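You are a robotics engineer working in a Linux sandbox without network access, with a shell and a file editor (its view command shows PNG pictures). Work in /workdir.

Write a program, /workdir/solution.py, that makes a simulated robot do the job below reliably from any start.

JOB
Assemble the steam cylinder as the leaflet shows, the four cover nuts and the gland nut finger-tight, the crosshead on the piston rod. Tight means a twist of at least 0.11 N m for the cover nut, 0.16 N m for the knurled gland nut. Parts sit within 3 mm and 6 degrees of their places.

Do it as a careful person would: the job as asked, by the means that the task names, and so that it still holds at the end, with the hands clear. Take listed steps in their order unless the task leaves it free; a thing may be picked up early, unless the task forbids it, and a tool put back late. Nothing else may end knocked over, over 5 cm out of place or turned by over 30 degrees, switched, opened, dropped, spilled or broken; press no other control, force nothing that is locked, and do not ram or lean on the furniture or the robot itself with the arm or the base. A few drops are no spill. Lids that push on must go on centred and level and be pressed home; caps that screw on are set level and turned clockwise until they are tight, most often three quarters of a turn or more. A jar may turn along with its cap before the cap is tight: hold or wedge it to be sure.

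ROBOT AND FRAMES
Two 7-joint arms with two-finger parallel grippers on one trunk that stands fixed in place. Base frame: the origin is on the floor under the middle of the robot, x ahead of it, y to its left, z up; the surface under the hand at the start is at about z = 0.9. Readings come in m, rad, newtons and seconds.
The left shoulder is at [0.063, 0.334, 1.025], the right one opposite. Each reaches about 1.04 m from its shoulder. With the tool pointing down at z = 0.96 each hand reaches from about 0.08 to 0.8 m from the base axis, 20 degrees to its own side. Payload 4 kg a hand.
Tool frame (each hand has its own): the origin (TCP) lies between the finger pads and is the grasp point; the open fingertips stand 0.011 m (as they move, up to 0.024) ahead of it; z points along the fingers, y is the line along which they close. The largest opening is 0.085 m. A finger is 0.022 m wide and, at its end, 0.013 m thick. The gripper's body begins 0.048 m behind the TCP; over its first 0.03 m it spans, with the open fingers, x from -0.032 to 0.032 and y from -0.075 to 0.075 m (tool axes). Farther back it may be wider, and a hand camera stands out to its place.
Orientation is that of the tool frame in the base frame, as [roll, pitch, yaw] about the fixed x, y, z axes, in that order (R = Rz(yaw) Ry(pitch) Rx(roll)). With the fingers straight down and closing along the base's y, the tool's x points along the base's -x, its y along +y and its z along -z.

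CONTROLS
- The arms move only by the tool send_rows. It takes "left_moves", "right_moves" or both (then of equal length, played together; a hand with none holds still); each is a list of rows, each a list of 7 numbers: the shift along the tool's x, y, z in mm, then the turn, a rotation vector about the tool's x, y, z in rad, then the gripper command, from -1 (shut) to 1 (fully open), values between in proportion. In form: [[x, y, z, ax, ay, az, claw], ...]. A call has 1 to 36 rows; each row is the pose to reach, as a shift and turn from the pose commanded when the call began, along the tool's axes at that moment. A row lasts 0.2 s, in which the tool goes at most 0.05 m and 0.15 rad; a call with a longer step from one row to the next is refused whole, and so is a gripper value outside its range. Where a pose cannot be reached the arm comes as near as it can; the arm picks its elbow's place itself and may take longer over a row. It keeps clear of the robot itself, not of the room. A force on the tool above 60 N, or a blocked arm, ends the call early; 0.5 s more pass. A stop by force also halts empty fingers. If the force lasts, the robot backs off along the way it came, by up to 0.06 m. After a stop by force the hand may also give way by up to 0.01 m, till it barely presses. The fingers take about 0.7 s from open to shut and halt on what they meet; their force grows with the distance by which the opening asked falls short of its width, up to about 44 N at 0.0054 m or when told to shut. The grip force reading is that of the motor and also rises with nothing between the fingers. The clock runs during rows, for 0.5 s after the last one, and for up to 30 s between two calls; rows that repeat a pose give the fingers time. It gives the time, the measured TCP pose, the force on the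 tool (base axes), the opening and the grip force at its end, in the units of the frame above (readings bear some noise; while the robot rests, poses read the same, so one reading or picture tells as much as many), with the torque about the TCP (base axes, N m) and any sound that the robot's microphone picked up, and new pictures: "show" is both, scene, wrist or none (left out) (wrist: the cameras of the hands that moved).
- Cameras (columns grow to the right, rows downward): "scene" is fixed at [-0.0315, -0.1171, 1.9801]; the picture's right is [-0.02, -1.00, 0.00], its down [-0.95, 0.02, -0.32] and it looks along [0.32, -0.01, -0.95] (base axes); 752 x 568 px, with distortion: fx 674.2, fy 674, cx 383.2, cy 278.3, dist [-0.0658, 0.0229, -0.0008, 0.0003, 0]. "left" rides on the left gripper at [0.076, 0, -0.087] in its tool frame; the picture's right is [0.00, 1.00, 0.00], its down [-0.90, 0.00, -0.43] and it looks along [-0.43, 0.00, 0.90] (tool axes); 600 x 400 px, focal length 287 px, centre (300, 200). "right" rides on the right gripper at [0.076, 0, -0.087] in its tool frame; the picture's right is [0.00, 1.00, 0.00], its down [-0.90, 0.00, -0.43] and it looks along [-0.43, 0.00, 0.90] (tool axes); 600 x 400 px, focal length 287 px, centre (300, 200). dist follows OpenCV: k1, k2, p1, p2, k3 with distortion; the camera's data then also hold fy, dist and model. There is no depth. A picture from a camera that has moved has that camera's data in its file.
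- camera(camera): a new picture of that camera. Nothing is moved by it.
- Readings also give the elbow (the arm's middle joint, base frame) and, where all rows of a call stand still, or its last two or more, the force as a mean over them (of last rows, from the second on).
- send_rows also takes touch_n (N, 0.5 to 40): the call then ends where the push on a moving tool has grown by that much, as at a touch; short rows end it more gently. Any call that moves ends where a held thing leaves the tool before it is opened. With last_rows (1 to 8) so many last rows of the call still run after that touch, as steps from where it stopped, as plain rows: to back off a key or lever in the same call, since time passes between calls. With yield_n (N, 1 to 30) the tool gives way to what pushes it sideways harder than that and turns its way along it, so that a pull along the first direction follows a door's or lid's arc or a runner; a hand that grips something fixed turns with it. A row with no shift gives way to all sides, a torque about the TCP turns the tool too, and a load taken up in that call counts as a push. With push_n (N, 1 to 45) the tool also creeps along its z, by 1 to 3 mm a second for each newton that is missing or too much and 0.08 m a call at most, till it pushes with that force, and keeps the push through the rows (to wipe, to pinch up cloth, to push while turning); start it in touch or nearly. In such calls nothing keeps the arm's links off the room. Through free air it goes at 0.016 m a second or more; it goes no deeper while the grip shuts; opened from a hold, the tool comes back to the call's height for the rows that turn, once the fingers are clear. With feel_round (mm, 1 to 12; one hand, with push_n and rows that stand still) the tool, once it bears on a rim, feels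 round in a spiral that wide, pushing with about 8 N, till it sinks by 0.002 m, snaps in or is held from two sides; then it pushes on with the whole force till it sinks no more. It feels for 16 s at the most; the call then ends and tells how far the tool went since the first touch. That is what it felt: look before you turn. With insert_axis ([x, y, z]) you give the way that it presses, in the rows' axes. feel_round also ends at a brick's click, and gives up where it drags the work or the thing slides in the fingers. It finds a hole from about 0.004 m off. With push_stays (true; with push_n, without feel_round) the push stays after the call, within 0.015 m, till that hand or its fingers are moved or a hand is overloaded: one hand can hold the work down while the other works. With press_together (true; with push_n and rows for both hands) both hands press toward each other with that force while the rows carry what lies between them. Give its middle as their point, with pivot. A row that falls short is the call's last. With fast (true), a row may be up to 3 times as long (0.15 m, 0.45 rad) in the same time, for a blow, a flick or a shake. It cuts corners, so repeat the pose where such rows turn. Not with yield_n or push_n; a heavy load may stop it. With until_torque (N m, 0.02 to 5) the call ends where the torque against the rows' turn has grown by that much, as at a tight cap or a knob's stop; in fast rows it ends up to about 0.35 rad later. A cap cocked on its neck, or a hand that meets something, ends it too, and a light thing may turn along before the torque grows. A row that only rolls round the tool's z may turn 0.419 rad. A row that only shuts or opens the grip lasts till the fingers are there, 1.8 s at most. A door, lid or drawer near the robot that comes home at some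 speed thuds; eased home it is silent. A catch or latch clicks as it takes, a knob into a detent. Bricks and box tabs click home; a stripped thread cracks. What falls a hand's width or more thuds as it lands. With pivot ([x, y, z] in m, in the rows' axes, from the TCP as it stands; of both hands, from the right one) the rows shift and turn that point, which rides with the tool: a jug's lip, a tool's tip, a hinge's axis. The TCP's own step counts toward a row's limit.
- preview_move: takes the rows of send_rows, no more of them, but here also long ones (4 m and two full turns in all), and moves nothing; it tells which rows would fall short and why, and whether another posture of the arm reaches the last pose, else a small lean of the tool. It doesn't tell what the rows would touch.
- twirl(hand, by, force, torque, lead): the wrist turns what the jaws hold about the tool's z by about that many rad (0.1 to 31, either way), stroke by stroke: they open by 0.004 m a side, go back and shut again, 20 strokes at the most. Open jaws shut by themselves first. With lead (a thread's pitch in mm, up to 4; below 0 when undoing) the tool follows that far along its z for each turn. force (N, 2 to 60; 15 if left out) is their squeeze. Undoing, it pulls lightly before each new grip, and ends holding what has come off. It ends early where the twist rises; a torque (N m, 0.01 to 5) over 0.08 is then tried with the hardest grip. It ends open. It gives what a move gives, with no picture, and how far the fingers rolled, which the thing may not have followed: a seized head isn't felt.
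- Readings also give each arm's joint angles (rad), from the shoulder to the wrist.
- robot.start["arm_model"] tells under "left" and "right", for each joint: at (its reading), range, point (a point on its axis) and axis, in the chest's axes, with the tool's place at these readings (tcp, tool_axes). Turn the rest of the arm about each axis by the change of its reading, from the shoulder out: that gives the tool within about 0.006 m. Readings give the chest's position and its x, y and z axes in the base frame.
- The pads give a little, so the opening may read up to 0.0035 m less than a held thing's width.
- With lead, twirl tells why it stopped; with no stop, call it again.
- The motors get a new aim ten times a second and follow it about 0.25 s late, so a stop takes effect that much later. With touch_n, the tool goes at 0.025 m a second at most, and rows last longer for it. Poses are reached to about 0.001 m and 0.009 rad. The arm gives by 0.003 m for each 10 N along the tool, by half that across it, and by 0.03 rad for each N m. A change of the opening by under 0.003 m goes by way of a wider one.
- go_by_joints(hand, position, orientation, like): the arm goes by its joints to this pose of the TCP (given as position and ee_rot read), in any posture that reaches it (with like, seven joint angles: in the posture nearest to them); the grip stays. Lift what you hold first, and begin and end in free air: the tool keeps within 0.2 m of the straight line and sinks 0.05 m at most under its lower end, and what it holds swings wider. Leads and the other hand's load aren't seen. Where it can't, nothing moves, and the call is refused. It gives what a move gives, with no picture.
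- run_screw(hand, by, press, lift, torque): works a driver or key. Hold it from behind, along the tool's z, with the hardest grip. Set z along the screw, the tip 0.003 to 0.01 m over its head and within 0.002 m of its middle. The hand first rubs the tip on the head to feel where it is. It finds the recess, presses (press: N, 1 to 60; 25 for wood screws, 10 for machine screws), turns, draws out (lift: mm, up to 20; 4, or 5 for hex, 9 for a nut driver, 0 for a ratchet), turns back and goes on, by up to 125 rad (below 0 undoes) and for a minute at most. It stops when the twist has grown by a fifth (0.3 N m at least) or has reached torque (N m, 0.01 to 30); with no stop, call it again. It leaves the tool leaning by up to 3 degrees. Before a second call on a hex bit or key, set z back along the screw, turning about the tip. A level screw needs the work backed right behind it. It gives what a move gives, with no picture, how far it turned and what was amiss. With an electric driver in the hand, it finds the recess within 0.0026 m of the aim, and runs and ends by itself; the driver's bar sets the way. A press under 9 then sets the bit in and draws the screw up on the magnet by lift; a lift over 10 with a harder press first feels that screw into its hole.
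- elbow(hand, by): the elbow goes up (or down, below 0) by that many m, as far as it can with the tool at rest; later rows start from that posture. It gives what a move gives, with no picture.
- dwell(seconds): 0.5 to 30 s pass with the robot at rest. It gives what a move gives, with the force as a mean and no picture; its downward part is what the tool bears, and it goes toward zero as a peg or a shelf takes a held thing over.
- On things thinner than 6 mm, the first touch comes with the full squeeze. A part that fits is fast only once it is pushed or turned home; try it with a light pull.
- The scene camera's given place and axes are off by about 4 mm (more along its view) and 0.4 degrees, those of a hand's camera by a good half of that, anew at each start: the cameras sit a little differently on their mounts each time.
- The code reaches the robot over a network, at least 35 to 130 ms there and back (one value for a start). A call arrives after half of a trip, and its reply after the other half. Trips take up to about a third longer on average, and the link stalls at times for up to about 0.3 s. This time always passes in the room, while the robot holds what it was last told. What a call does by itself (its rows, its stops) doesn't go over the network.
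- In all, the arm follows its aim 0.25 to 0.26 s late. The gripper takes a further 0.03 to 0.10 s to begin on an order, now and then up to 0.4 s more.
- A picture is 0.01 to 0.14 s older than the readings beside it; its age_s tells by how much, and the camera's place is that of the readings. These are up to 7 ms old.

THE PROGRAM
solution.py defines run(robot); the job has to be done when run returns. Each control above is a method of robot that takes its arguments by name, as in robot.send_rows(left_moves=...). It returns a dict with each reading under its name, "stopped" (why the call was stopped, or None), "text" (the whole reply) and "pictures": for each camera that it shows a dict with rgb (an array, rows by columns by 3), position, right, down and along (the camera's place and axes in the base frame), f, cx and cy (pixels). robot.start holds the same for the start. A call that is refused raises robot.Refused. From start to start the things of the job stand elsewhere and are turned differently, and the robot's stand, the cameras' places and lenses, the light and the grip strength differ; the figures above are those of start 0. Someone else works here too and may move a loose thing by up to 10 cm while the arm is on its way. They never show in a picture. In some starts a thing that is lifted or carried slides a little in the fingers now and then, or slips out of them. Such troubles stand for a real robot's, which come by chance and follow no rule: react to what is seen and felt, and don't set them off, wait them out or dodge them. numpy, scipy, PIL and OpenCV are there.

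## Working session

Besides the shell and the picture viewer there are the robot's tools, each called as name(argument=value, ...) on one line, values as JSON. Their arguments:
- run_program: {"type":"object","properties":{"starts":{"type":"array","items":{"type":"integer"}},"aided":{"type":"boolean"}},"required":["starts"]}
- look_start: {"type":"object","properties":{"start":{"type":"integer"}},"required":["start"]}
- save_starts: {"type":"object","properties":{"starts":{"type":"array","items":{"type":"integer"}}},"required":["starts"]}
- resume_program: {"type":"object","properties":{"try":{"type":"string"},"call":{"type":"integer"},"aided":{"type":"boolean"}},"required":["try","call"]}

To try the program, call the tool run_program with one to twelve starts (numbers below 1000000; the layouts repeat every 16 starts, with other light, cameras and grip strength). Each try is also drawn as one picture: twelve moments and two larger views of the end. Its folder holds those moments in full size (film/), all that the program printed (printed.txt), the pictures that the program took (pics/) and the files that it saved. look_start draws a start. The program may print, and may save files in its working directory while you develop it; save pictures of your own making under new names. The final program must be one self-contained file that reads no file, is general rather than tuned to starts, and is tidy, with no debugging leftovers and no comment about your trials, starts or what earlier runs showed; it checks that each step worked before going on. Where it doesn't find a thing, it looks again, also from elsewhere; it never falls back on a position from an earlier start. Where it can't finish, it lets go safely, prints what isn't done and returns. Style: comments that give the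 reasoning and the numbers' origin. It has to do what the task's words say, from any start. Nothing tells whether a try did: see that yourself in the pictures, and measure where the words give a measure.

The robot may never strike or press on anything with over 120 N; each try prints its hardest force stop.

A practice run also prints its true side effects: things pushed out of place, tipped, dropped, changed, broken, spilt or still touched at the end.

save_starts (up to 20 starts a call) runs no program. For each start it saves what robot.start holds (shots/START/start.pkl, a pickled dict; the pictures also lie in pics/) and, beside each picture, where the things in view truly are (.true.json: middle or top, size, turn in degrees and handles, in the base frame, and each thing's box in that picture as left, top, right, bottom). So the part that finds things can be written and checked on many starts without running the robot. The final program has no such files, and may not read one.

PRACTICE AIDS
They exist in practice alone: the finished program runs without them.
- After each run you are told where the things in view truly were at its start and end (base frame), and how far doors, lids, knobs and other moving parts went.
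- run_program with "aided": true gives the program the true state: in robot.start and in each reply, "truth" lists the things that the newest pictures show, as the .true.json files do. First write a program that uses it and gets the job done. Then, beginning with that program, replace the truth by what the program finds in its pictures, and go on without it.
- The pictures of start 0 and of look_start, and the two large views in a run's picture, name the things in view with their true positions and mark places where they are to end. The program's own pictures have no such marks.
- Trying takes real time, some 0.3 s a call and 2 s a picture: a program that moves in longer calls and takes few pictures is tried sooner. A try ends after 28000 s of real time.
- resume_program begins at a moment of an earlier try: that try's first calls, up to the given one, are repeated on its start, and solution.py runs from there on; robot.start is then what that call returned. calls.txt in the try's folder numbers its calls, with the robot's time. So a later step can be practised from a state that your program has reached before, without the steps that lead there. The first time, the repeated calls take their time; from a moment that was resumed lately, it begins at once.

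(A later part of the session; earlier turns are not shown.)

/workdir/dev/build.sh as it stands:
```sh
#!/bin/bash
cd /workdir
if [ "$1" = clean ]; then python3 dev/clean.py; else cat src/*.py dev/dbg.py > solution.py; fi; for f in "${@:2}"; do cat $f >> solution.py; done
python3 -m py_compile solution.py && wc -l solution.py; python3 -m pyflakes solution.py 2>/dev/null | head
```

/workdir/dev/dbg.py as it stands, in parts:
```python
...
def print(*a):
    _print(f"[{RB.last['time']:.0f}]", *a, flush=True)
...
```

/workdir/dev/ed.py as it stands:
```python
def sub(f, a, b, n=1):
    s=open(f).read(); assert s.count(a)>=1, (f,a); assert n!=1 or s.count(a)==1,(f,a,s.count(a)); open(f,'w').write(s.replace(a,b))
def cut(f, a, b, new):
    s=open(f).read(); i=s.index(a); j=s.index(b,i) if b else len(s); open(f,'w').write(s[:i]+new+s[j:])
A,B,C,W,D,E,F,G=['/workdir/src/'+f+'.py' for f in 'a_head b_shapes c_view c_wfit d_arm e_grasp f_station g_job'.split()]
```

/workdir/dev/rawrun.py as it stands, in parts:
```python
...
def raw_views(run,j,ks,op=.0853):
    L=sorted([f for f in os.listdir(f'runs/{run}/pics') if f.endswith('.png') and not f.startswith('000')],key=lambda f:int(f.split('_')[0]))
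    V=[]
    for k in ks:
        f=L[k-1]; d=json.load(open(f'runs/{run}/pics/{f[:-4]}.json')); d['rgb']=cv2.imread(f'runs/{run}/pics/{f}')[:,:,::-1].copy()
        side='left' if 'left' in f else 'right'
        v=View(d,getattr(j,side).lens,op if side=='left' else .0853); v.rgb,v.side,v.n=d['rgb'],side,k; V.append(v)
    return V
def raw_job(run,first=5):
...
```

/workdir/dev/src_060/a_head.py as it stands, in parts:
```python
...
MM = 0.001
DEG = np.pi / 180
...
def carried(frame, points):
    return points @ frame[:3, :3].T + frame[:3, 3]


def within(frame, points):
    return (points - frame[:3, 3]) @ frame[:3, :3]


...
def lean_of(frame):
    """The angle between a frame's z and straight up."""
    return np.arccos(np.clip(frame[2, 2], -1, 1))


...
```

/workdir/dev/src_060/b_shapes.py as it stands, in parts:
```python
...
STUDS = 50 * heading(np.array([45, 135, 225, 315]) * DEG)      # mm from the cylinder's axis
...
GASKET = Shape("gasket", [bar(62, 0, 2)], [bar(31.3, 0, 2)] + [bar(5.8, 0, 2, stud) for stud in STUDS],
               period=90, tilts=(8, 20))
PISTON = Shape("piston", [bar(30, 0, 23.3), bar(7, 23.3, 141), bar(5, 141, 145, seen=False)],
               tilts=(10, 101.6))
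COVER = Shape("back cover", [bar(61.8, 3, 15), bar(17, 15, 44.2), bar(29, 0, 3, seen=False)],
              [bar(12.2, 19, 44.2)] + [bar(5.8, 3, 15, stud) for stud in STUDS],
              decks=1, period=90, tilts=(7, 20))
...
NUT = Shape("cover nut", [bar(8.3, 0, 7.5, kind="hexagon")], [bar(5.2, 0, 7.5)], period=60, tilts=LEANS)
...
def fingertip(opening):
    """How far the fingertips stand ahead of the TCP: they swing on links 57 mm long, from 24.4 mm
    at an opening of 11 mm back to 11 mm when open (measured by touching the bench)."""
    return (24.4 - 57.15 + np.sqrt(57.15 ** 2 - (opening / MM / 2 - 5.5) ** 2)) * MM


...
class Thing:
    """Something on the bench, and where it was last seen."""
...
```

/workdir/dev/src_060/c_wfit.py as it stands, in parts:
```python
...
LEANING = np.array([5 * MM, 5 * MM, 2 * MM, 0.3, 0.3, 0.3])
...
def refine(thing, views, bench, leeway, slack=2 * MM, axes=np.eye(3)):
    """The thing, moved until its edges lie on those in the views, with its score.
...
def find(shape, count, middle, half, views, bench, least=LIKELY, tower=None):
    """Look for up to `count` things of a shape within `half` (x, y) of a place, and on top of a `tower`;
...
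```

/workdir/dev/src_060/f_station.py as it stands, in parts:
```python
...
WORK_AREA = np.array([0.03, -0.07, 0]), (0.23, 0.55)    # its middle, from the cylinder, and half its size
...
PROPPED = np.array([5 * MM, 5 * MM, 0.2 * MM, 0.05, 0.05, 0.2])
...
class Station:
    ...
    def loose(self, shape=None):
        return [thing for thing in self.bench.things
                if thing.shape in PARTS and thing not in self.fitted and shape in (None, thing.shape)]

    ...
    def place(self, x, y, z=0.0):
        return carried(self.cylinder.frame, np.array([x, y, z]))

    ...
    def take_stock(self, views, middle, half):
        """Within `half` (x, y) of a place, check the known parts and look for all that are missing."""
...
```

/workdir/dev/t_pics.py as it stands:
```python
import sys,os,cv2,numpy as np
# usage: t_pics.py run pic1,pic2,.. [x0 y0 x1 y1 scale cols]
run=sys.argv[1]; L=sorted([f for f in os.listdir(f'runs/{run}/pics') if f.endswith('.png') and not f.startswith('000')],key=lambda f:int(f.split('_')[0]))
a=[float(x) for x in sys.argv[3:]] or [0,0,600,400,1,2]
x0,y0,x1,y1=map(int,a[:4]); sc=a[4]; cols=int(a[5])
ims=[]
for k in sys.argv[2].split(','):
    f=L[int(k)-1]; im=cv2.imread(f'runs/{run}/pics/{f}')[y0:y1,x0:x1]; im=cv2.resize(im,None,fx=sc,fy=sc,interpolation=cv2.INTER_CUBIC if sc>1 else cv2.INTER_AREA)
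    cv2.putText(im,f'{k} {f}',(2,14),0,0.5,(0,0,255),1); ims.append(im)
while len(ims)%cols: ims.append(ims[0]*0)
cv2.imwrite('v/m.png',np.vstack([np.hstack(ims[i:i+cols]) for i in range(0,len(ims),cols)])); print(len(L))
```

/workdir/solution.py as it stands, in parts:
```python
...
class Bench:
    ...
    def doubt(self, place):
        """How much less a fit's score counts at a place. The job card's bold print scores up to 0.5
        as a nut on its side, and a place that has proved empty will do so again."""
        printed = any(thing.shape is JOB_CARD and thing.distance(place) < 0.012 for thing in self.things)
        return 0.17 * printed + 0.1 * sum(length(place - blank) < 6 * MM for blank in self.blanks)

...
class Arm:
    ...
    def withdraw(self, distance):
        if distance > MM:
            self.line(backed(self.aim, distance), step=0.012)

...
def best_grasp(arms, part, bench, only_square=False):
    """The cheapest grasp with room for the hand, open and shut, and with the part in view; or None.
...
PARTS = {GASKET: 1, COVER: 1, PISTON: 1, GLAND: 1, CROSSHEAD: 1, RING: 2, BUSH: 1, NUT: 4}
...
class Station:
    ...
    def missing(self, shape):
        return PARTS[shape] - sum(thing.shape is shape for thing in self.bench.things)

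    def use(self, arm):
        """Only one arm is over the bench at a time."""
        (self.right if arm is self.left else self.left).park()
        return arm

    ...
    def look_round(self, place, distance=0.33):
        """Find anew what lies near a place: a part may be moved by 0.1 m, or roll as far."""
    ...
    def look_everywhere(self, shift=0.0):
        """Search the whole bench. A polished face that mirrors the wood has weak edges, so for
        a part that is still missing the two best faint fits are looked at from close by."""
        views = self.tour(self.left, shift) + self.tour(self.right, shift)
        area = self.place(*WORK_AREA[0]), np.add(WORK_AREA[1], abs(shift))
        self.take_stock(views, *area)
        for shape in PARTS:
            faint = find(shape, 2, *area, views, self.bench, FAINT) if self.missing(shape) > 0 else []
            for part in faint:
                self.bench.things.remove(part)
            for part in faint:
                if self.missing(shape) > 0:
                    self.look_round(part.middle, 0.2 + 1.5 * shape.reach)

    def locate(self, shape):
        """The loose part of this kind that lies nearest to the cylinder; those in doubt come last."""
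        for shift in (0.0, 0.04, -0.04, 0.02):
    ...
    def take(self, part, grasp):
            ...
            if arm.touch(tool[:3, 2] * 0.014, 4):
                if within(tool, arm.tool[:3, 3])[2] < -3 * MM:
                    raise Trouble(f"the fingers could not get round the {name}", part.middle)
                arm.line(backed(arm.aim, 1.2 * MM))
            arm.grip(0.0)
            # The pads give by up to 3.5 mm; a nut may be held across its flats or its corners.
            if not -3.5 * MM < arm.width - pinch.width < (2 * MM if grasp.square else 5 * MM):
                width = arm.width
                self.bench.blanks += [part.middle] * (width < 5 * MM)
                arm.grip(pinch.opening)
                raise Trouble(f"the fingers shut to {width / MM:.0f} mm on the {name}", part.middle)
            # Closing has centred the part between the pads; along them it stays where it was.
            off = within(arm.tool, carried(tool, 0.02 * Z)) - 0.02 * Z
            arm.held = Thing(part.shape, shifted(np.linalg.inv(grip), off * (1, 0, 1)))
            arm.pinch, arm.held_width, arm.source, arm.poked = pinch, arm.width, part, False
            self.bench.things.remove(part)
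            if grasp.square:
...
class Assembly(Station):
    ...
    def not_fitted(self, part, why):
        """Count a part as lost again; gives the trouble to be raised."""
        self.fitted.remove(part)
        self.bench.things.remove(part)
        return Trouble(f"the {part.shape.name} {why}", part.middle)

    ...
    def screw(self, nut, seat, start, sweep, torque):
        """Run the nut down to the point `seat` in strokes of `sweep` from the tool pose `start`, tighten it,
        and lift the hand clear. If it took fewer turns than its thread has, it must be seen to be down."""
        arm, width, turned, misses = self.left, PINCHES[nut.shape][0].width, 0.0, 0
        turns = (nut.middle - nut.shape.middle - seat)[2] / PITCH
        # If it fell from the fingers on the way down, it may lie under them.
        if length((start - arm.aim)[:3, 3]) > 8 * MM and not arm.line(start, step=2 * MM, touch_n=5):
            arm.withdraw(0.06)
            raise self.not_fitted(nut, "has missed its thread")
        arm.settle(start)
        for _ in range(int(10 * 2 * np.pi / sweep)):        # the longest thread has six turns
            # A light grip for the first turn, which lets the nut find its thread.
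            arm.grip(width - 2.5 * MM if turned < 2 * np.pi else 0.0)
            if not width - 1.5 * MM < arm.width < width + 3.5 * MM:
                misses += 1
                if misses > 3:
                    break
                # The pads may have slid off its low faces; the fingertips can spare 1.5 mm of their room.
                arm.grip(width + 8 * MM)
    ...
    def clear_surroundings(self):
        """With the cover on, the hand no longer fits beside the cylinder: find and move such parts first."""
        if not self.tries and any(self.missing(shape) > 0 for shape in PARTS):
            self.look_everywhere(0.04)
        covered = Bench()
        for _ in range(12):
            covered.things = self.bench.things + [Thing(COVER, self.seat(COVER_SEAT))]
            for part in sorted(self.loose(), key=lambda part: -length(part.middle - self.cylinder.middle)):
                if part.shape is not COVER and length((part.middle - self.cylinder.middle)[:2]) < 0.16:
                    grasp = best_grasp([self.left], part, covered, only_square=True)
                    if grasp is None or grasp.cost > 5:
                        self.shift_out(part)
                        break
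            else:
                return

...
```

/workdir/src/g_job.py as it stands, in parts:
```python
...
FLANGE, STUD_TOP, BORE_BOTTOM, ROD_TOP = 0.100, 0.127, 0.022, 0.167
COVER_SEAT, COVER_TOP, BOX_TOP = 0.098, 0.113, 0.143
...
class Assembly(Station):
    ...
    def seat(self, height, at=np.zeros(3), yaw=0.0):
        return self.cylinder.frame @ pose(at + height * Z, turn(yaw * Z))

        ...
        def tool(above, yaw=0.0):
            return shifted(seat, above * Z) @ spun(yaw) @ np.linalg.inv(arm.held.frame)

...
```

View /workdir/v/m.png

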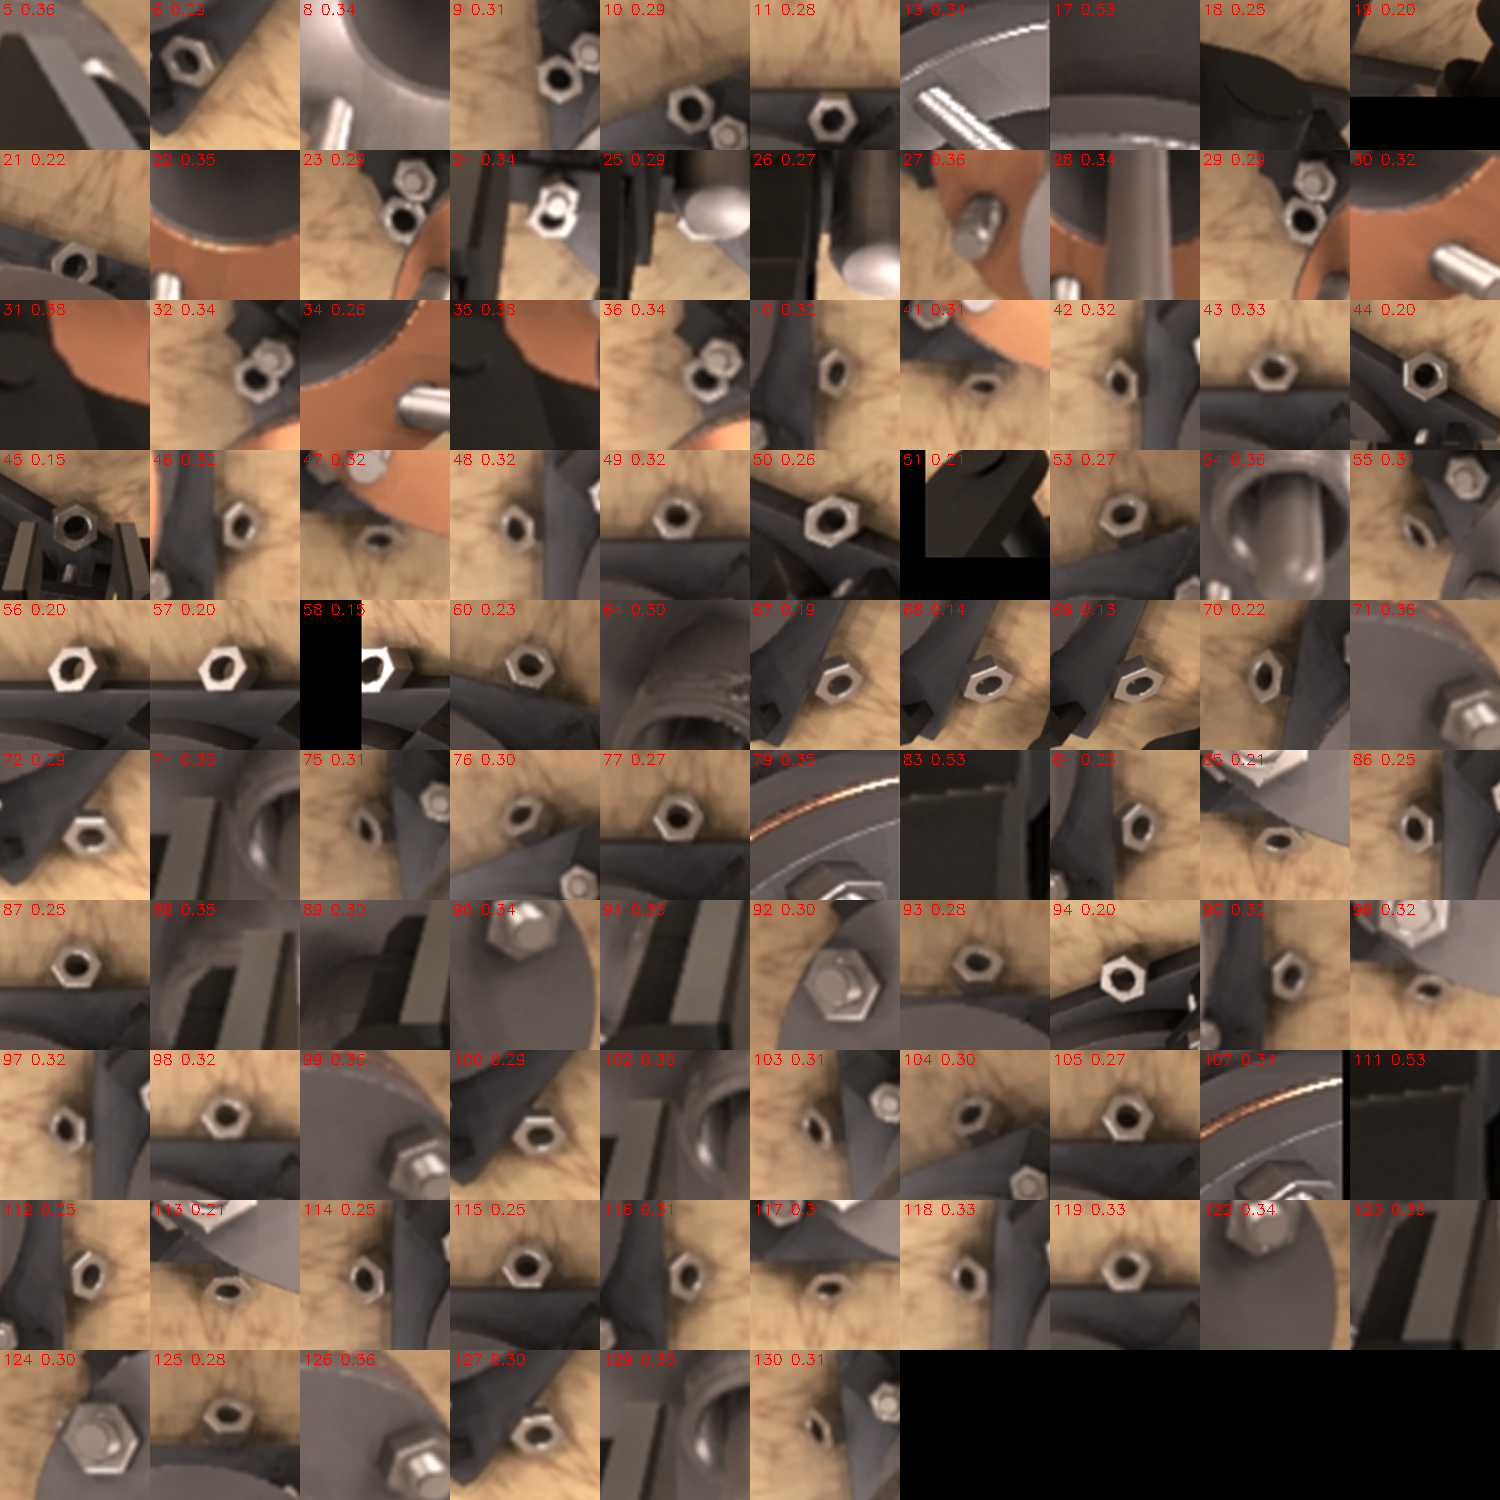

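```bash
cd /workdir; cat dev/rawrun.py; ls dev | tr '\n' ' '; sed -n 140,215p src/b_shapes.py; sed -n 45,187p src/e_grasp.py
```

```text
exec(open('/workdir/dev/stock.py').read())
def raw_views(run,j,ks,op=.0853):
    L=sorted([f for f in os.listdir(f'runs/{run}/pics') if f.endswith('.png') and not f.startswith('000')],key=lambda f:int(f.split('_')[0]))
    V=[]
    for k in ks:
        f=L[k-1]; d=json.load(open(f'runs/{run}/pics/{f[:-4]}.json')); d['rgb']=cv2.imread(f'runs/{run}/pics/{f}')[:,:,::-1].copy()
        side='left' if 'left' in f else 'right'
        v=View(d,getattr(j,side).lens,op if side=='left' else .0853); v.rgb,v.side,v.n=d['rgb'],side,k; V.append(v)
    return V
def raw_job(run,first=5):
    j=job_of(int(run.split('start')[1])%16)
    j.bench.things[:]=[t for t in j.bench.things if t.shape not in PARTS and t.shape is not STAND]
    for a in j.arms: a.lens.error=np.eye(4)
    V=raw_views(run,j,range(first,first+13))
    for side in('left','right'): assert calibrate([v for v in V if v.side==side],j.bench)
    j.measure(j.cylinder,[v for v in V if v.side=='left'])
    return j,V
build.sh cal.py clean.py collect.py crops.py dbg.py e1.py e2.py e3.py e4.py e5.py e6.py e7.py e8.py ed.py fake.py inj.py last.sh ld.py lg.py lib0.py lib1.py lib2.py meas.py mont.py p.py par.sh rawrun.py sol_030.py sol_045.py sol_047.py sol_057.py sol_060.py src_021 src_023 src_026 src_036 src_044 src_045 src_047 src_057 src_060 stock.py t_all.py t_big.py t_cal.py t_cal2.py t_cams.py t_cant.py t_col.py t_col2.py t_col3.py t_col4.py t_col5.py t_crop.py t_cyl.py t_dim.py t_drag.py t_end.py t_grasp.py t_grasp2.py t_hand.py t_held.py t_inhand.py t_leaf.py t_leaf2.py t_list.py t_or.py t_pics.py t_plan.py t_rand.py t_replay.py t_roll.py t_small.py t_spot.py t_wb.py t_why.py tw.sh x1.py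 x2.py x3.py x4.py x5.py x6.py LEAFLET = Shape(
    "leaflet",
    [Piece("box", (148.5, 210, 1), (71, 0, 133), turn(-SHEET_SLOPE * Y)),       # an A3 sheet on an easel
     block((2, 192), (-210, 210), (0, 2)),
     Piece("box", (125, 205, 18), (97, 0, 135), turn(-SHEET_SLOPE * Y), seen=False),
     block((12, 190), (-205, 205), (0, 18), seen=False),
     block((40, 190), (-205, 205), (0, 60), seen=False),
     block((135, 190), (-105, 105), (0, 250), seen=False)])
BOARD = Shape("peg board", [block((-55, 55), (-115, 115), (0, 8))]
              + [bar(4.2, 8, 12, peg) for peg in lattice((-27, 27), (-78, -26, 26, 78), 0)], decks=1)
# These have their fixed places round the cylinder, and are given in its frame.
JOB_CARD = Shape("job card", [block((238, 322), (-68, 68), (0, 0.2))])
BYSTANDERS = [
    JOB_CARD,
    Shape("vice", [block((-205, -73), (355, 530), (0, 25)), block((-280, -50), (390, 490), (0, 135))]),
    Shape("dish", [bar(72, 0, 45, (320, 170))]),
    Shape("ink pad and stamp", [block((238, 322), (-330, -110), (0, 80))]),
    Shape("lamp", [bar(95, 300, 470, (100, -645)), block((100, 400), (-790, -620), (0, 520))]),
    Shape("wall with its tools", [block((390, 490), (-600, 500), (0, 700))])]
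# The gasket lies on two rails, 68 mm long, and may be up to 14 mm off their middle.
STAND = Shape("gasket stand", [block((-48, 48), (-56, 56), (0, 4))]
              + [block((-48, 48), (side * 44, side * 56), (0, 14)) for side in (-1, 1)], decks=1)
GASKET = Shape("gasket", [bar(62, 0, 2)], [bar(31.3, 0, 2)] + [bar(5.8, 0, 2, stud) for stud in STUDS],
               period=90, tilts=(8, 20))
PISTON = Shape("piston", [bar(30, 0, 23.3), bar(7, 23.3, 141), bar(5, 141, 145, seen=False)],
               tilts=(10, 101.6))
COVER = Shape("back cover", [bar(61.8, 3, 15), bar(17, 15, 44.2), bar(29, 0, 3, seen=False)],
              [bar(12.2, 19, 44.2)] + [bar(5.8, 3, 15, stud) for stud in STUDS],
              decks=1, period=90, tilts=(7, 20))
LEANS = (20, 35, 50, 65, 90)
NUT = Shape("cover nut", [bar(8.3, 0, 7.5, kind="hexagon")], [bar(5.2, 0, 7.5)], period=60, tilts=LEANS)
BUSH = Shape("neck bush", [bar(11.8, 0, 8.3)], [bar(7.8, 0, 8.3)], tilts=LEANS)
RING = Shape("packing ring", [bar(11.8, 0, 7.3)], [bar(7.6, 0, 7.3)], tilts=LEANS)
GLAND = Shape("gland nut", [bar(22.3, 0, 14.6)], [bar(7.6, 10, 14.6), bar(17.2, 0, 10)],
              tilts=(15, 30, 90, 150, 165), flips=True)
CROSSHEAD = Shape(
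    "crosshead",
    [bar(12.8, 0, 17), block((-17.3, 17.3), (-11, 11), (17, 50))]
    + [block((side * 17.3, side * 21.8), (-12.6, 12.6), (14.5, 53.7)) for side in (-1, 1)],
    [bar(7.2, 0, 16), Piece("round", (4, 4, 11), (0, 0, 35), turn(90 * DEG * X))],
    period=180, tilts=(20, 45, 60, 75, 90), flips=True)


def fingertip(opening):
    """How far the fingertips stand ahead of the TCP: they swing on links 57 mm long, from 24.4 mm
    at an opening of 11 mm back to 11 mm when open (measured by touching the bench)."""
    return (24.4 - 57.15 + np.sqrt(57.15 ** 2 - (opening / MM / 2 - 5.5) ** 2)) * MM


TIP_HALF, TIP_THICK = 11, 7.3      # mm; the thickness was measured by touching the bench aslant


def finger_pieces(opening):
    """The fingers with their knuckles and links, in the tool frame; the pads and their backs come first."""
    half, tip, fingers, links = opening / MM / 2, fingertip(opening) / MM, [], []
    for side in (-1, 1):
        link = np.array([0, side * (half + 8), tip - 45]), np.array([0, side * 13, -77])
        slant = pointed(pose(), unit(link[0] - link[1]))[:3, :3]
        fingers += [block((-TIP_HALF, TIP_HALF), (side * half, side * (half + TIP_THICK)), (tip - 5, tip)),
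                    block((-TIP_HALF, TIP_HALF), (side * half, side * (half + 13)), (tip - 40, tip - 5))]
        links += [block((-14, 14), (side * (half + 2), side * (half + 32)), (tip - 58, tip - 41)),
                  Piece("box", (20, 6, 34), np.mean(link, 0), slant),
                  block((-14, 14), (side * 56, side * 76), (-92, -33))]
    return fingers + links


# The gripper's body widens toward the wrist; then come a box on its back and the two cameras.
HAND = [block((-25, 25), (-25, 25), (-62, -48)), block((-32, 32), (-38, 38), (-78, -62)), bar(38, -250, -78),
        bar(46, -350, -250), block((-52, -28), (-20, 20), (-118, -83)),
        block((61, 96), (-16, 16), (-110, -84)), block((30, 72), (-46, 46), (-163, -136))]


@functools.lru_cache(16)
def hand_points(opening, shut=None):
    """Points on the hand, and on its fingers when `shut`, as rows of x, y, z and the room to leave.
    That grows from nothing at the tips, which must come close, by 2 mm for each 100 mm behind them."""
        self.arm, self.pinch, self.tool = arm, pinch, tool
        self.square, self.stands, self.cost = square, stands, cost


def is_upright(part):
    return lean_of(part.frame) < 3 * DEG


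def landed(part, height):
    """How a part comes to rest when it is let go on level ground."""
    frame = pointed(part.frame, Z) if lean_of(part.frame) < part.shape.rights else part.frame
    middle = part.middle * (1, 1, 0) + (height + part.shape.depth(frame[:3, :3])) * Z
    return Thing(part.shape, pose(middle - frame[:3, :3] @ part.shape.middle, frame[:3, :3]))


def workable(arm, tools):
    """Whether the arm can be at each pose and also hover behind it."""
    tools = np.asarray(tools)
    return (arm.reaches(tools) & arm.reaches(backed(tools, HOVER))
            & (arm.sign * tools[..., 1, 3] > -CROSSING) & (tools[..., 2, 2] < -np.cos(STEEPEST)))


def attitudes(arm, part):
    """The plain grasp along each bearing, and the same with the hand pitched about that line."""
    shape = part.shape
    for pinch in PINCHES[shape]:
        # A tall part would swing in its usual pinch, or reach into the palm, if the hand were pitched.
        plain_only = pinch.steady and shape.height > 0.05 and pinch.width < 0.03
        pitches = [0] if plain_only else np.arange(-135, 136, 7.5) * DEG
        for bearing, flip, pitch in itertools.product(pinch.bearings, (-1, 1), pitches):
            contact = part.frame @ pose(
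                pinch.radius * heading(bearing) + pinch.height * Z,
                turn((bearing + flip * np.pi / 2) * Z) @ FINGERS_DOWN @ turn(pitch * Y))
            tool, steep = backed(contact, fingertip(pinch.width) - pinch.bite), np.pi - lean_of(contact)
            if steep < STEEPEST and workable(arm, tool):
                square = (arm.side == "left" and abs(pitch) < DEG and pinch.steady
                          and (is_upright(part) or shape in (GASKET, COVER)))
                swing = abs(arm.roll_of(tool) - arm.roll_of(arm.aim))
                stands = abs(pitch) < STEEPEST + shape.rights - 4 * DEG
                cost = ((abs(pitch) + steep / 2) / (15 * DEG) + 0.15 * swing + 2 * (not pinch.steady)
                        + 6 * (not stands) + 2 * (arm.side == "right"))
                yield Grasp(arm, pinch, tool, square, stands, cost)


def variants(plain):
    """The grasp with the part off the middle of the pads, or less deep between them."""
    thin = plain.pinch.radius > 0       # the pads' edges ride over the gasket unless they reach well below it
    for slide, shallow in itertools.product(np.array([0, -3, 3, -6, 6]) * MM,
                                            np.linspace(0, 3 * MM if thin else 4 * MM, 4)):
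        square = plain.square and abs(slide) < 5 * MM and (shallow < 2 * MM or thin)
        yield Grasp(plain.arm, plain.pinch, plain.tool @ pose((slide, 0, -shallow)), square, plain.stands,
                    plain.cost + (abs(slide) / 3 + shallow) / MM + 6 * (not square))


def side_room(tool, cloud, bench, but):
    """How far, 4, 2 or 1 mm, the hand may be off sideways on its way in to a pose; else 0."""
    for room in (4 * MM, 2 * MM, MM):
        if all(bench.clearance([shifted(backed(tool, back), room * side) for side in (X, -X, Y, -Y)],
                               cloud, but).min() > 0.3 * MM for back in (0, 0.008, 0.02, 0.04, HOVER)):
            return room
    return 0


def fits_round(grasp, part):
    """Whether the pads can close on their faces without the hand meeting the rest of the part."""
    hand = hand_points(grasp.pinch.width)[:, :3]
    gaps = part.distance(carried(grasp.tool, hand))
    return gaps[hand[:, 2] < -0.03].min() > 3 * MM and (part.shape is GASKET or gaps.min() > -1.5 * MM)


def best_grasp(arms, part, bench, only_square=False):
    """The cheapest grasp with room for the hand, open and shut, and with the part in view; or None.
    A unit of cost is 15 degrees of pitch, 3 mm off the pads' middle or 1 mm less depth."""
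    best = None
    plains = [plain for arm in arms for plain in attitudes(arm, part) if plain.square or not only_square]
    for plain, failed in itertools.product(plains, bench.mishaps):      # try another way after a failure
        alike = np.abs(np.diag(failed[:3, :3].T @ plain.tool[:3, :3])).min() > np.cos(25 * DEG)
        plain.cost += 3 * (alike and length((failed - plain.tool)[:3, 3]) < 0.015)
    for plain in sorted(plains, key=lambda plain: plain.cost):
        cloud = hand_points(plain.pinch.opening, plain.pinch.width)
        options = [grasp for grasp in variants(plain) if (grasp.square or not only_square)
                   and (best is None or grasp.cost < best.cost)]
        if not options or bench.clearance([backed(plain.tool, 4 * MM)], cloud, [part])[0] < -6 * MM:
            continue
        eye = carried(backed(plain.tool, HOVER), CAMERA_PLACE)
        hidden = bench.hides(carried(part.frame, part.shape.skin[::11]), eye, [part]).mean()
        for grasp in sorted(options, key=lambda grasp: grasp.cost):
            grasp.cost += 8 * hidden
            if ((best is None or grasp.cost < best.cost) and workable(grasp.arm, grasp.tool)
                    and fits_round(grasp, part)
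                    and bench.clearance([grasp.tool], cloud, [part])[0] > 0.7 * MM):
                room = side_room(grasp.tool, cloud, bench, [part])
                grasp.cost += 8 * MM / room - 2 if room else np.inf
                if grasp.cost < (best.cost if best else np.inf):
                    best = grasp
    return best


def room_on_way_in(tools, cloud, bench, but, backs=(0, 0.02, 0.045, HOVER)):
    """For each pose, the least room that the hand has while it comes in along its fingers."""
    room = np.full(len(tools), np.inf)
    for back, first in itertools.product(backs, range(0, len(tools), 50)):
        open_ = first + np.flatnonzero(room[first:first + 50] > 0)
        if len(open_):
            room[open_] = np.minimum(room[open_], bench.clearance(backed(tools[open_], back), cloud, but))
    return room


def drags(arms, part, bench, chance):
    """For a part that the fingers cannot get round: an arm, a pose with a corner of its shut fingertips
    on the part or in its hole, and the 30 mm shift that draws the part into the open. The best come first;
    `chance` decides between plans about as good, so that one that has failed is not repeated for ever."""
    column = part.middle + np.arange(0, part.shape.reach, 0.5 * MM)[:, None] * Z
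    top, cloud = column[part.distance(column) <= 0][-1], hand_points(0.0)
    corners = lattice((-TIP_HALF, TIP_HALF), (-TIP_THICK, TIP_THICK), fingertip(0.0) / MM) * MM
    # Rolled aslant to its lean, the tip has one corner lowest, with both its edges rising from there.
    angles = np.arange(18) * 20 * DEG + chance.uniform(0, 20 * DEG)
    rolls = [aslant + quarter for aslant in (30, 60) for quarter in range(0, 360, 90)]
    rotations = [turn(side * Z) @ turn(lean * DEG * Y) @ turn(roll * DEG * Z) @ FINGERS_DOWN
                 for side, lean, roll in itertools.product(angles, (25, 38, 50), rolls)]
    tools = np.array([pose(top - rotation @ corners[(corners @ rotation[2]).argmin()], rotation)
                      for rotation in rotations])
    tools = tools[np.any([workable(arm, tools) for arm in arms], 0)]
    rooms = room_on_way_in(tools, cloud, bench, [part])
    tools, rooms = tools[rooms > 0], rooms[rooms > 0]
    body = carried(part.frame, part.shape.skin) + 2 * MM * Z
    around = lattice(spread(0.04, 0.01), spread(0.04, 0.01), bench.height + np.array([0.004, 0.1]))
    plans = []
    for way in 0.03 * heading(angles) if len(tools) else ():
        blocked = np.mean([np.clip(-bench.distance(body + way * share, [part]).min(), 0, 0.01)
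                           for share in (0.2, 0.6, 1)])
        crowded = np.mean(bench.distance(around + (top + way) * (1, 1, 0), [part]) < 0)
        ends = tools + pose(way) - pose()
        room = np.min([rooms, room_on_way_in((tools + ends) / 2, cloud, bench, [part], [2 * MM]),
                       room_on_way_in(ends, cloud, bench, [part])], 0)
        # The unit is 1 mm of room, which counts up to 4 mm. As much is lost for each 3 % of the ground
        # round the goal that is taken up, or 0.3 mm that the part would run into something. A hand that
        # leans the way it goes has its steep side against the hole's rim, and gains up to 2.5.
        worth = (np.minimum(room / MM, 4) - crowded / 0.03 - blocked / (0.3 * MM)
                 - 3.3 * tools[:, :3, 2] @ unit(way) + chance.uniform(0, 1, len(tools)))
        plans += [(worth[number] + (arm.side == "left"), arm, tools[number], way) for arm in arms
                  for number in np.flatnonzero((room > 0) & workable(arm, tools) & workable(arm, ends))]
    return [plan[1:] for plan in sorted(plans, key=lambda plan: -plan[0])[:20]]
```

```bash
cd /workdir; cat dev/stock.py | head -60; cat dev/t_why.py | head -40; nproc; cat > dev/t_813.py <<'E'
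exec(open('/workdir/dev/rawrun.py').read())
run='060_start813'
j,V=raw_job(run)
print(j.cylinder.frame[:3,3])
true=np.array([0.438,0.113,0.909])
def show(t): return f"{((t.middle-true)/MM).round(1)} tilt {lean_of(t.frame)/DEG:.0f} axis {t.frame[:3,2].round(2)} score {t.score:.2f} shown {t.shown:.2f}"
j.bench.things += [Thing(GASKET,j.seat(FLANGE)),Thing(PISTON,j.seat(BORE_BOTTOM))]
for ks in ([40,41,42,43],[46,47,48,49],'cover',[84,85,86,87],[95,96,97,98],[112,113,114,115],[116,117,118,119],list(range(71,79)),list(range(99,107))):
    if ks=='cover': j.bench.things.append(Thing(COVER,j.seat(COVER_SEAT))); continue
    W=raw_views(run,j,ks)
    f=find(NUT,1,true*(1,1,0),(0.03,0.03),W,j.bench,least=0.1)
    for t in f: j.bench.things.remove(t); print(ks,show(t))
E
time python3 dev/t_813.py
```

```text
exec(open('/workdir/dev/t_plan.py').read().split("\nif __name__")[0])
def stock(run,k,n=None):
    d=pickle.load(open(f'/workdir/runs/{run}/stock{k}.pkl','rb'))
    n=int(run.split('start')[1])%16
    j=job_of(n); names=dict(ALL); names.update({s.name:s for s in BYSTANDERS})
    j.bench.things[:]=[Thing(names[nm],f) for nm,f,_ in d['things']]; j.fitted=[t for t,x in zip(j.bench.things,d['things']) if x[2]]
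    j.cylinder=j.bench.things[0] if j.bench.things[0].shape is CYLINDER else [t for t in j.bench.things if t.shape is CYLINDER][0]
    for a in j.arms: a.lens.mount,a.lens.error=d['lens'][a.side]
    V=[]
    for raw,side,op,pic,truth in d['views']:
        raw=dict(raw,rgb=cv2.imdecode(raw['rgb'],1)); v=View(raw,(j.left if side=='left' else j.right).lens,op); v.rgb,v.truth,v.n=raw['rgb'],truth,pic; V.append(v)
    return j,V,d['args']
import json
def survey_views(run,j):
    L=sorted([f for f in os.listdir(f'runs/{run}/pics') if f.endswith('.png') and not f.startswith('000')],key=lambda f:int(f.split('_')[0]))
    V=[]
    for f in L[2:15]:
        d=json.load(open(f'runs/{run}/pics/{f[:-4]}.json')); d=d.get('camera',d); d['rgb']=cv2.imread(f'runs/{run}/pics/{f}')[:,:,::-1].copy()
        v=View(d,(j.left if 'left' in f else j.right).lens,.0853); v.rgb=d['rgb']; V.append(v)
    return V
def truths(V):
    return list({(t['name'],tuple(t['centre'])):t for v in V for t in v.truth if t['name'] in SH}.values())
def dumps(run): return sorted(int(f[5:-4]) for f in os.listdir('runs/'+run) if f.startswith('stock'))
exec(open('/workdir/dev/ld.py').read())
sys.path.insert(0,'dev'); from fake import Fake
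ALL={s.name:s for s in(CYLINDER,LEAFLET,BOARD,*BYSTANDERS,STAND,GASKET,PISTON,COVER,NUT,BUSH,RING,GLAND,CROSSHEAD)}
np.set_printoptions(precision=0,suppress=True)
def setup(n):
    r=Fake(n); b=Bench(); L,R=Arm(r,'left',b),Arm(r,'right',b)
    b.things=[Thing(ALL[nm],f) for nm,f in pickle.load(open(f'data/{n}/things.pkl','rb'))]
    return b,L,R,b.things[0].frame
if __name__=='__main__':
  for n,at in ((11,(32,-71)),(13,(63,-81)),(13,(35,67))):
    b,L,R,C=setup(n); p=min(b.things[5:],key=lambda p:length((p.middle-C[:3,3])[:2]/MM-at))
    b.things=b.things[:5]+[p]; print('==',n,at,p.shape.name,[t.shape.name for t in b.things[:5]],L.limits)
    res=[]
    for arm in (L,R):
        for g in attitudes(arm,p):
            cloud=hand_points(g.pinch.opening,g.pinch.width)
            best=None
            for v in variants(g):
                pts=carried(v.tool,cloud[:,:3]); d=b.distance(pts,[p])-cloud[:,3]; k=d.argmin()
                if best is None or d[k]>best[0]: best=(d[k],arm.side,round(180-lean_of(g.tool)/DEG),(g.tool[:3,2]*100),(g.tool[:3,0]*100),cloud[k,:3]/MM,(pts[k]-C[:3,3])/MM,round(v.cost))
            res.append(best)
    res.sort(key=lambda r:-r[0]); print(len(res),sum(r[1]=='right' for r in res))
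    for side in('left','right'):
        for r in [r for r in res if r[1]==side][:4]: print('%.1f'%(r[0]/MM),*r[1:])
2
[0. 0. 1.]
[40, 41, 42, 43] [-2. -2. -5.] tilt 0 axis [ 0. -0.  1.] score 0.34 shown 3.05
[46, 47, 48, 49] [-0. -0. -2.] tilt 36 axis [-0.  1.  1.] score 0.45 shown 3.12
[84, 85, 86, 87] [-0. -0. -1.] tilt 36 axis [0. 1. 1.] score 0.49 shown 5.40
[95, 96, 97, 98] [-0. -0. -1.] tilt 34 axis [-0.  1.  1.] score 0.49 shown 3.00
[112, 113, 114, 115] [-0. -0. -1.] tilt 36 axis [-0.  1.  1.] score 0.51 shown 5.46
[116, 117, 118, 119] [-1. -1. -5.] tilt 0 axis [0. 0. 1.] score 0.36 shown 3.02
[71, 72, 73, 74, 75, 76, 77, 78] [ 0.  0. -1.] tilt 30 axis [-0.  0.  1.] score 0.49 shown 3.40
[99, 100, 101, 102, 103, 104, 105, 106] [ 0.  0. -1.] tilt 29 axis [-0.  0.  1.] score 0.48 shown 3.30
real	0m14.673s
user	0m13.489s
sys	0m0.977s
```

```bash
cd /workdir; cat > dev/t_813.py <<'E'
exec(open('/workdir/dev/rawrun.py').read())
np.set_printoptions(precision=2,suppress=True)
run='060_start813'
j,V=raw_job(run)
print(j.cylinder.frame[:3,3]/MM)
true=np.array([0.438,0.113,0.909])
def show(t): return f"{((t.middle-true)/MM).round(1)} tilt {lean_of(t.frame)/DEG:.0f} axis {t.frame[:3,2].round(2)} score {t.score:.2f} shown {t.shown:.2f}"
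j.bench.things += [Thing(GASKET,j.seat(FLANGE)),Thing(PISTON,j.seat(BORE_BOTTOM))]
W=raw_views(run,j,[46,47,48,49]); nut=find(NUT,1,true*(1,1,0),(0.03,0.03),W,j.bench,least=0.1)[0]; j.bench.things.remove(nut)
W=raw_views(run,j,[40,41,42,43]); print('40-43 from right start',show(refine(nut,W,j.bench,LEANING)))
for t in find(NUT,3,true*(1,1,0),(0.14,0.14),W,j.bench,least=0.3): j.bench.things.remove(t); print('  found',show(t))
for k,op in ((44,.026),(45,.026),(94,.026),(93,.0853)):
    v=raw_views(run,j,[k],op)[0]
    tip=carried(v.tool,fingertip(.017)*Z)
    print(k,'nut in tool',within(v.tool,nut.middle)/MM,'z',v.tool[:3,2],'y',v.tool[:3,1],'sight',show(refine(nut,[v],j.bench,PROPPED)))
j.bench.things.append(Thing(COVER,j.seat(COVER_SEAT)))
for ks in ([84,85,86,87],[88,89,90,91],[95,96,97,98],[116,117,118,119]):
    W=raw_views(run,j,ks); print(ks,'from right start',show(refine(nut,W,j.bench,LEANING)))
E
time python3 dev/t_813.py; python3 dev/t_pics.py 060_start813 44,45,92,93,94,88
```

```text
[405.23  29.26 900.14]
40-43 from right start [-1.4 -0.7 -1.2] tilt 32 axis [-0.01  0.53  0.85] score 0.37 shown 3.11
  found [-102.3   48.4   -4.2] tilt 94 axis [ 1.    0.04 -0.06] score 0.43 shown 2.82
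  found [85.7 -8.8 -2.1] tilt 14 axis [-0.22  0.12  0.97] score 0.43 shown 2.94
  found [-105.5  142.6   -0.6] tilt 99 axis [-0.04 -0.99 -0.15] score 0.42 shown 1.87
44 nut in tool [-1.32  3.3  95.64] z [-0.   -0.43 -0.9 ] y [ 0.84  0.49 -0.24] sight [ 0.  -3.2 -1.9] tilt 40 axis [-0.17  0.62  0.77] score 0.64 shown 2.04
45 nut in tool [-0.38  2.12 40.39] z [ 0.05 -0.49 -0.87] y [ 0.81  0.53 -0.25] sight [ 0.3 -3.6 -1.9] tilt 37 axis [-0.14  0.59  0.8 ] score 0.48 shown 3.62
94 nut in tool [10.83  0.87 99.15] z [-0.19 -0.59 -0.79] y [ 0.89 -0.44  0.12] sight [-0.9 -3.7 -1.9] tilt 36 axis [-0.04  0.59  0.81] score 0.54 shown 2.07
93 nut in tool [ 88.82  70.09 229.67] z [-0.   0.1 -1. ] y [ 1.   -0.   -0.01] sight [-0.3 -0.3 -1.9] tilt 37 axis [-0.05  0.59  0.8 ] score 0.43 shown 0.77
[84, 85, 86, 87] from right start [-0.2 -0.5 -1.2] tilt 37 axis [-0.05  0.6   0.8 ] score 0.49 shown 5.34
[88, 89, 90, 91] from right start [-0.2 -0.5 -1.9] tilt 36 axis [-0.13  0.57  0.81] score 0.00 shown 0.00
[95, 96, 97, 98] from right start [-0.5 -0.4 -1.5] tilt 34 axis [-0.05  0.55  0.83] score 0.48 shown 2.98
[116, 117, 118, 119] from right start [-0.5 -1.4 -1.7] tilt 37 axis [-0.07  0.6   0.8 ] score 0.42 shown 3.08
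223
real	0m14.623s
user	0m14.030s
sys	0m0.584s
```

View /workdir/v/m.png

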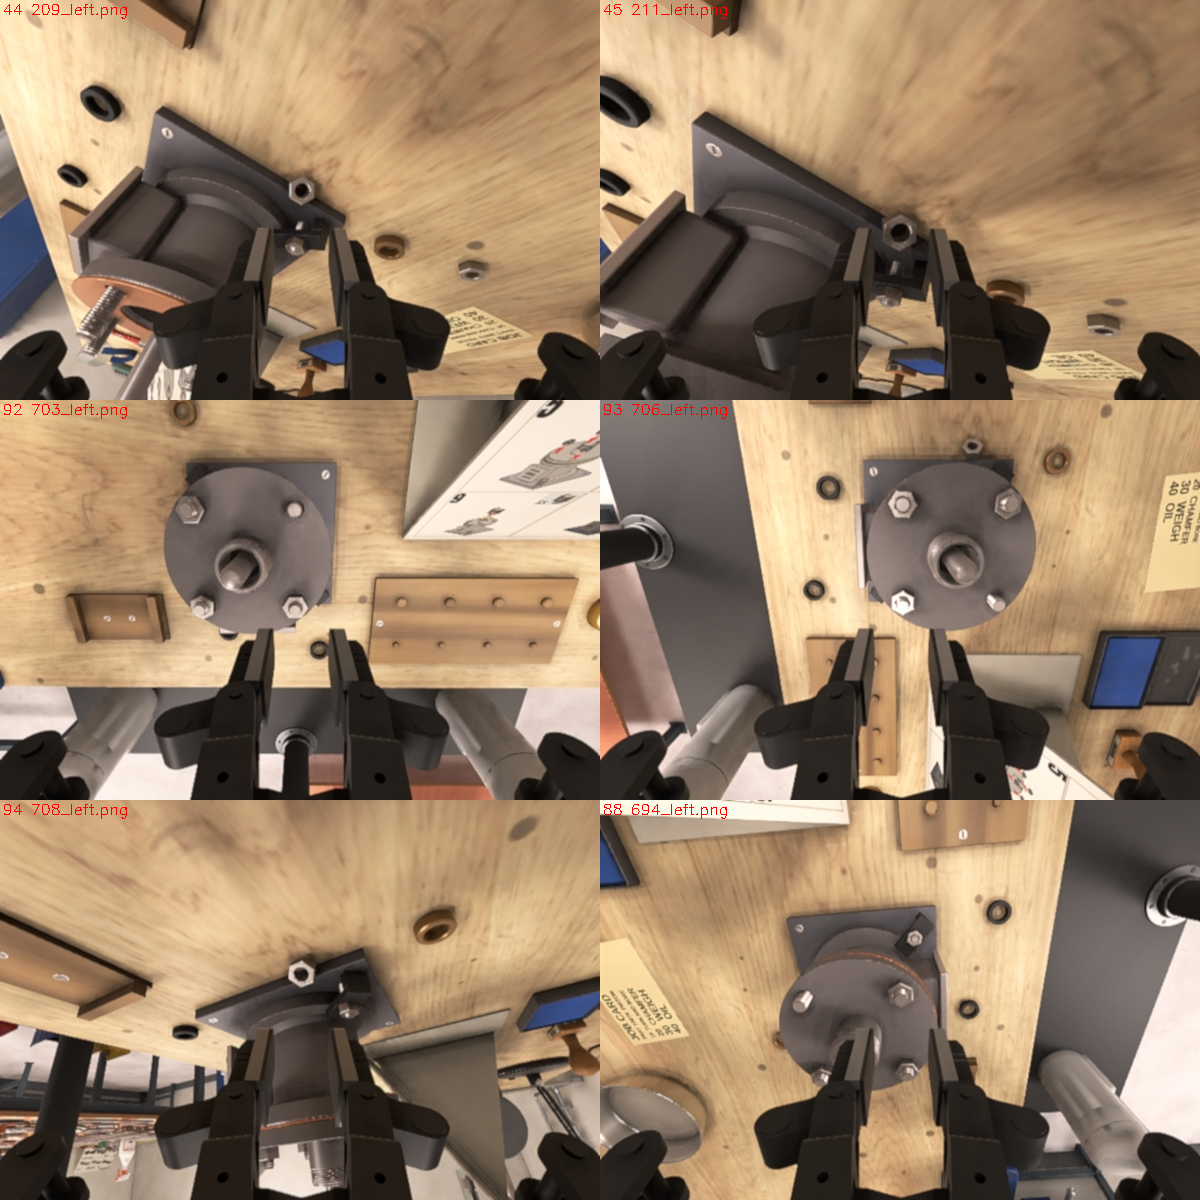

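```bash
cd /workdir; cat > dev/t_813.py <<'E'
exec(open('/workdir/dev/rawrun.py').read())
np.set_printoptions(precision=2,suppress=True)
run='060_start813'
j,V=raw_job(run)
j.take_stock(V,j.place(*WORK_AREA[0]),WORK_AREA[1])
j.bench.things[:]=[t for t in j.bench.things if t.shape not in (NUT,GASKET,PISTON,COVER)]
print([(t.shape.name,round(t.score,2)) for t in j.loose()])
def show(t): return f"{((t.middle-j.place(0,0))/MM).round(0)} tilt {lean_of(t.frame)/DEG:.0f} score {t.score:.2f} shown {t.shown:.2f}"
fit_=[Thing(GASKET,j.seat(FLANGE)),Thing(PISTON,j.seat(BORE_BOTTOM)),Thing(COVER,j.seat(COVER_SEAT))]+[Thing(NUT,j.seat(COVER_TOP,STUDS[k]*MM)) for k in (0,2,1)]
j.bench.things+=fit_; j.fitted=fit_
for ks in (range(71,79),range(88,92),range(90,94),range(99,107),range(122,130)):
    W=raw_views(run,j,ks)
    f=find(NUT,3,j.place(0,0),(0.2,0.2),W,j.bench,least=0.3,tower=j.cylinder)
    for t in f: j.bench.things.remove(t)
    print(ks,[show(t) for t in f],flush=True)
E
time python3 dev/t_813.py
```

```text
[('gland nut', np.float64(0.76)), ('crosshead', np.float64(0.67)), ('packing ring', np.float64(0.73)), ('packing ring', np.float64(0.71)), ('neck bush', np.float64(0.69))]
range(71, 79) ['[33. 84.  8.] tilt 29 score 0.49 shown 3.40']
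range(88, 92) ['[ -72. -114.    4.] tilt 0 score 0.34 shown 3.87', '[ -72. -157.   12.] tilt 13 score 0.33 shown 2.17']
range(90, 94) ['[34. 88.  4.] tilt 0 score 0.37 shown 1.00', '[-63. -29.  16.] tilt 69 score 0.33 shown 0.60']
range(99, 107) ['[33. 84.  8.] tilt 29 score 0.48 shown 3.33']
range(122, 130) ['[34. 85.  8.] tilt 27 score 0.43 shown 1.78', '[ -73. -157.   10.] tilt 16 score 0.30 shown 3.95']
real	2m4.370s
user	1m59.084s
sys	0m5.240s
```

```bash
cd /workdir; python3 - <<'E'
exec(open('dev/ed.py').read())
sub(F,'''    def use(self, arm):
''','''    def all_known(self):
        return all(self.missing(shape) <= 0 for shape in PARTS)

    def use(self, arm):
''')
sub(F,'''                    self.look_round(part.middle, 0.2 + 1.5 * shape.reach)
''','''                    self.look_round(part.middle, 0.2 + 1.5 * shape.reach)
        if not self.all_known():    # then the hand may have missed a part at a place that seemed empty
            self.bench.blanks.clear()
''')
sub(F,'''self.bench.blanks += [part.middle] * (width < 5 * MM)''','''self.bench.blanks += [part.middle] * (width < 12 * MM)      # nothing, or a bare stud''')
sub(G,'''        if not self.tries and any(self.missing(shape) > 0 for shape in PARTS):
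            self.look_everywhere(0.04)
''','''        for shift in (0.04, -0.04):
            if self.tries < 4 and not self.all_known():
                self.look_everywhere(shift)
''')
sub(G,'''        arm.withdraw(0.06)
        raise self.not_fitted(nut, "has not come tight")
''','''        arm.withdraw(0.06)
        self.bench.blanks += [nut.middle] * (not turned)
        raise self.not_fitted(nut, "has not come tight")
''')
sub(B,'and a place that has proved empty will do so again."""','and a place that has proved empty will most likely do so again."""')
E
dev/build.sh clean; cp solution.py dev/sol_061.py; rm -rf dev/src_061; cp -r src dev/src_061; diff dev/sol_060.py solution.py
cat > dev/t_813b.py <<'E'
# the new search logic on the recorded pictures: a blank lies on the real nut
exec(open('/workdir/dev/rawrun.py').read())
np.set_printoptions(precision=2,suppress=True)
run='060_start813'
j,V=raw_job(run)
j.take_stock(V,j.place(*WORK_AREA[0]),WORK_AREA[1])
j.bench.things[:]=[t for t in j.bench.things if t.shape not in (NUT,GASKET,PISTON,COVER)]
fit_=[Thing(GASKET,j.seat(FLANGE)),Thing(PISTON,j.seat(BORE_BOTTOM)),Thing(COVER,j.seat(COVER_SEAT))]+[Thing(NUT,j.seat(COVER_TOP,STUDS[k]*MM)) for k in (0,2,1)]
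j.bench.things+=fit_; j.fitted=fit_
j.bench.blanks=[np.array([0.438,0.113,0.908])]*2
tours=iter([range(71,79),range(79,84),range(99,107),range(107,112)])
j.tour=lambda arm,shift=0: raw_views(run,j,next(tours))
j.look_round=lambda *a: print('look round',a)
p=j.locate(NUT); print((p.middle-j.place(0,0))/MM,p.score,lean_of(p.frame)/DEG)
g=best_grasp(j.arms,p,j.bench); print(g and (g.cost,g.arm.side,g.pinch.width))
E
time python3 dev/t_813b.py
```

```text
unused: ['run']
attrs never read: set()
2133 lines; >110: 0 >100: 172
2132 solution.py
385c385
<         as a nut on its side, and a place that has proved empty will do so again."""
---
>         as a nut on its side, and a place that has proved empty will most likely do so again."""
1403a1404,1406
>     def all_known(self):
>         return all(self.missing(shape) <= 0 for shape in PARTS)
> 
1523a1527,1528
>         if not self.all_known():    # then the hand may have missed a part at a place that seemed empty
>             self.bench.blanks.clear()
1611c1616
<                 self.bench.blanks += [part.middle] * (width < 5 * MM)
---
>                 self.bench.blanks += [part.middle] * (width < 12 * MM)      # nothing, or a bare stud
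1976a1982
>         self.bench.blanks += [nut.middle] * (not turned)
2073,2074c2079,2081
<         if not self.tries and any(self.missing(shape) > 0 for shape in PARTS):
<             self.look_everywhere(0.04)
---
>         for shift in (0.04, -0.04):
>             if self.tries < 4 and not self.all_known():
>                 self.look_everywhere(shift)
looking over the whole bench for a cover nut
look round (array([ 0.51, -0.59,  0.91]), np.float64(0.21848365832296196))
looking over the whole bench for a cover nut
[32.94 84.04  8.17] 0.47881496871378615 28.985676252578426
(np.float64(12.109401915297447), 'left', np.float64(0.017))
real	1m56.803s
user	1m51.366s
sys	0m4.983s
```

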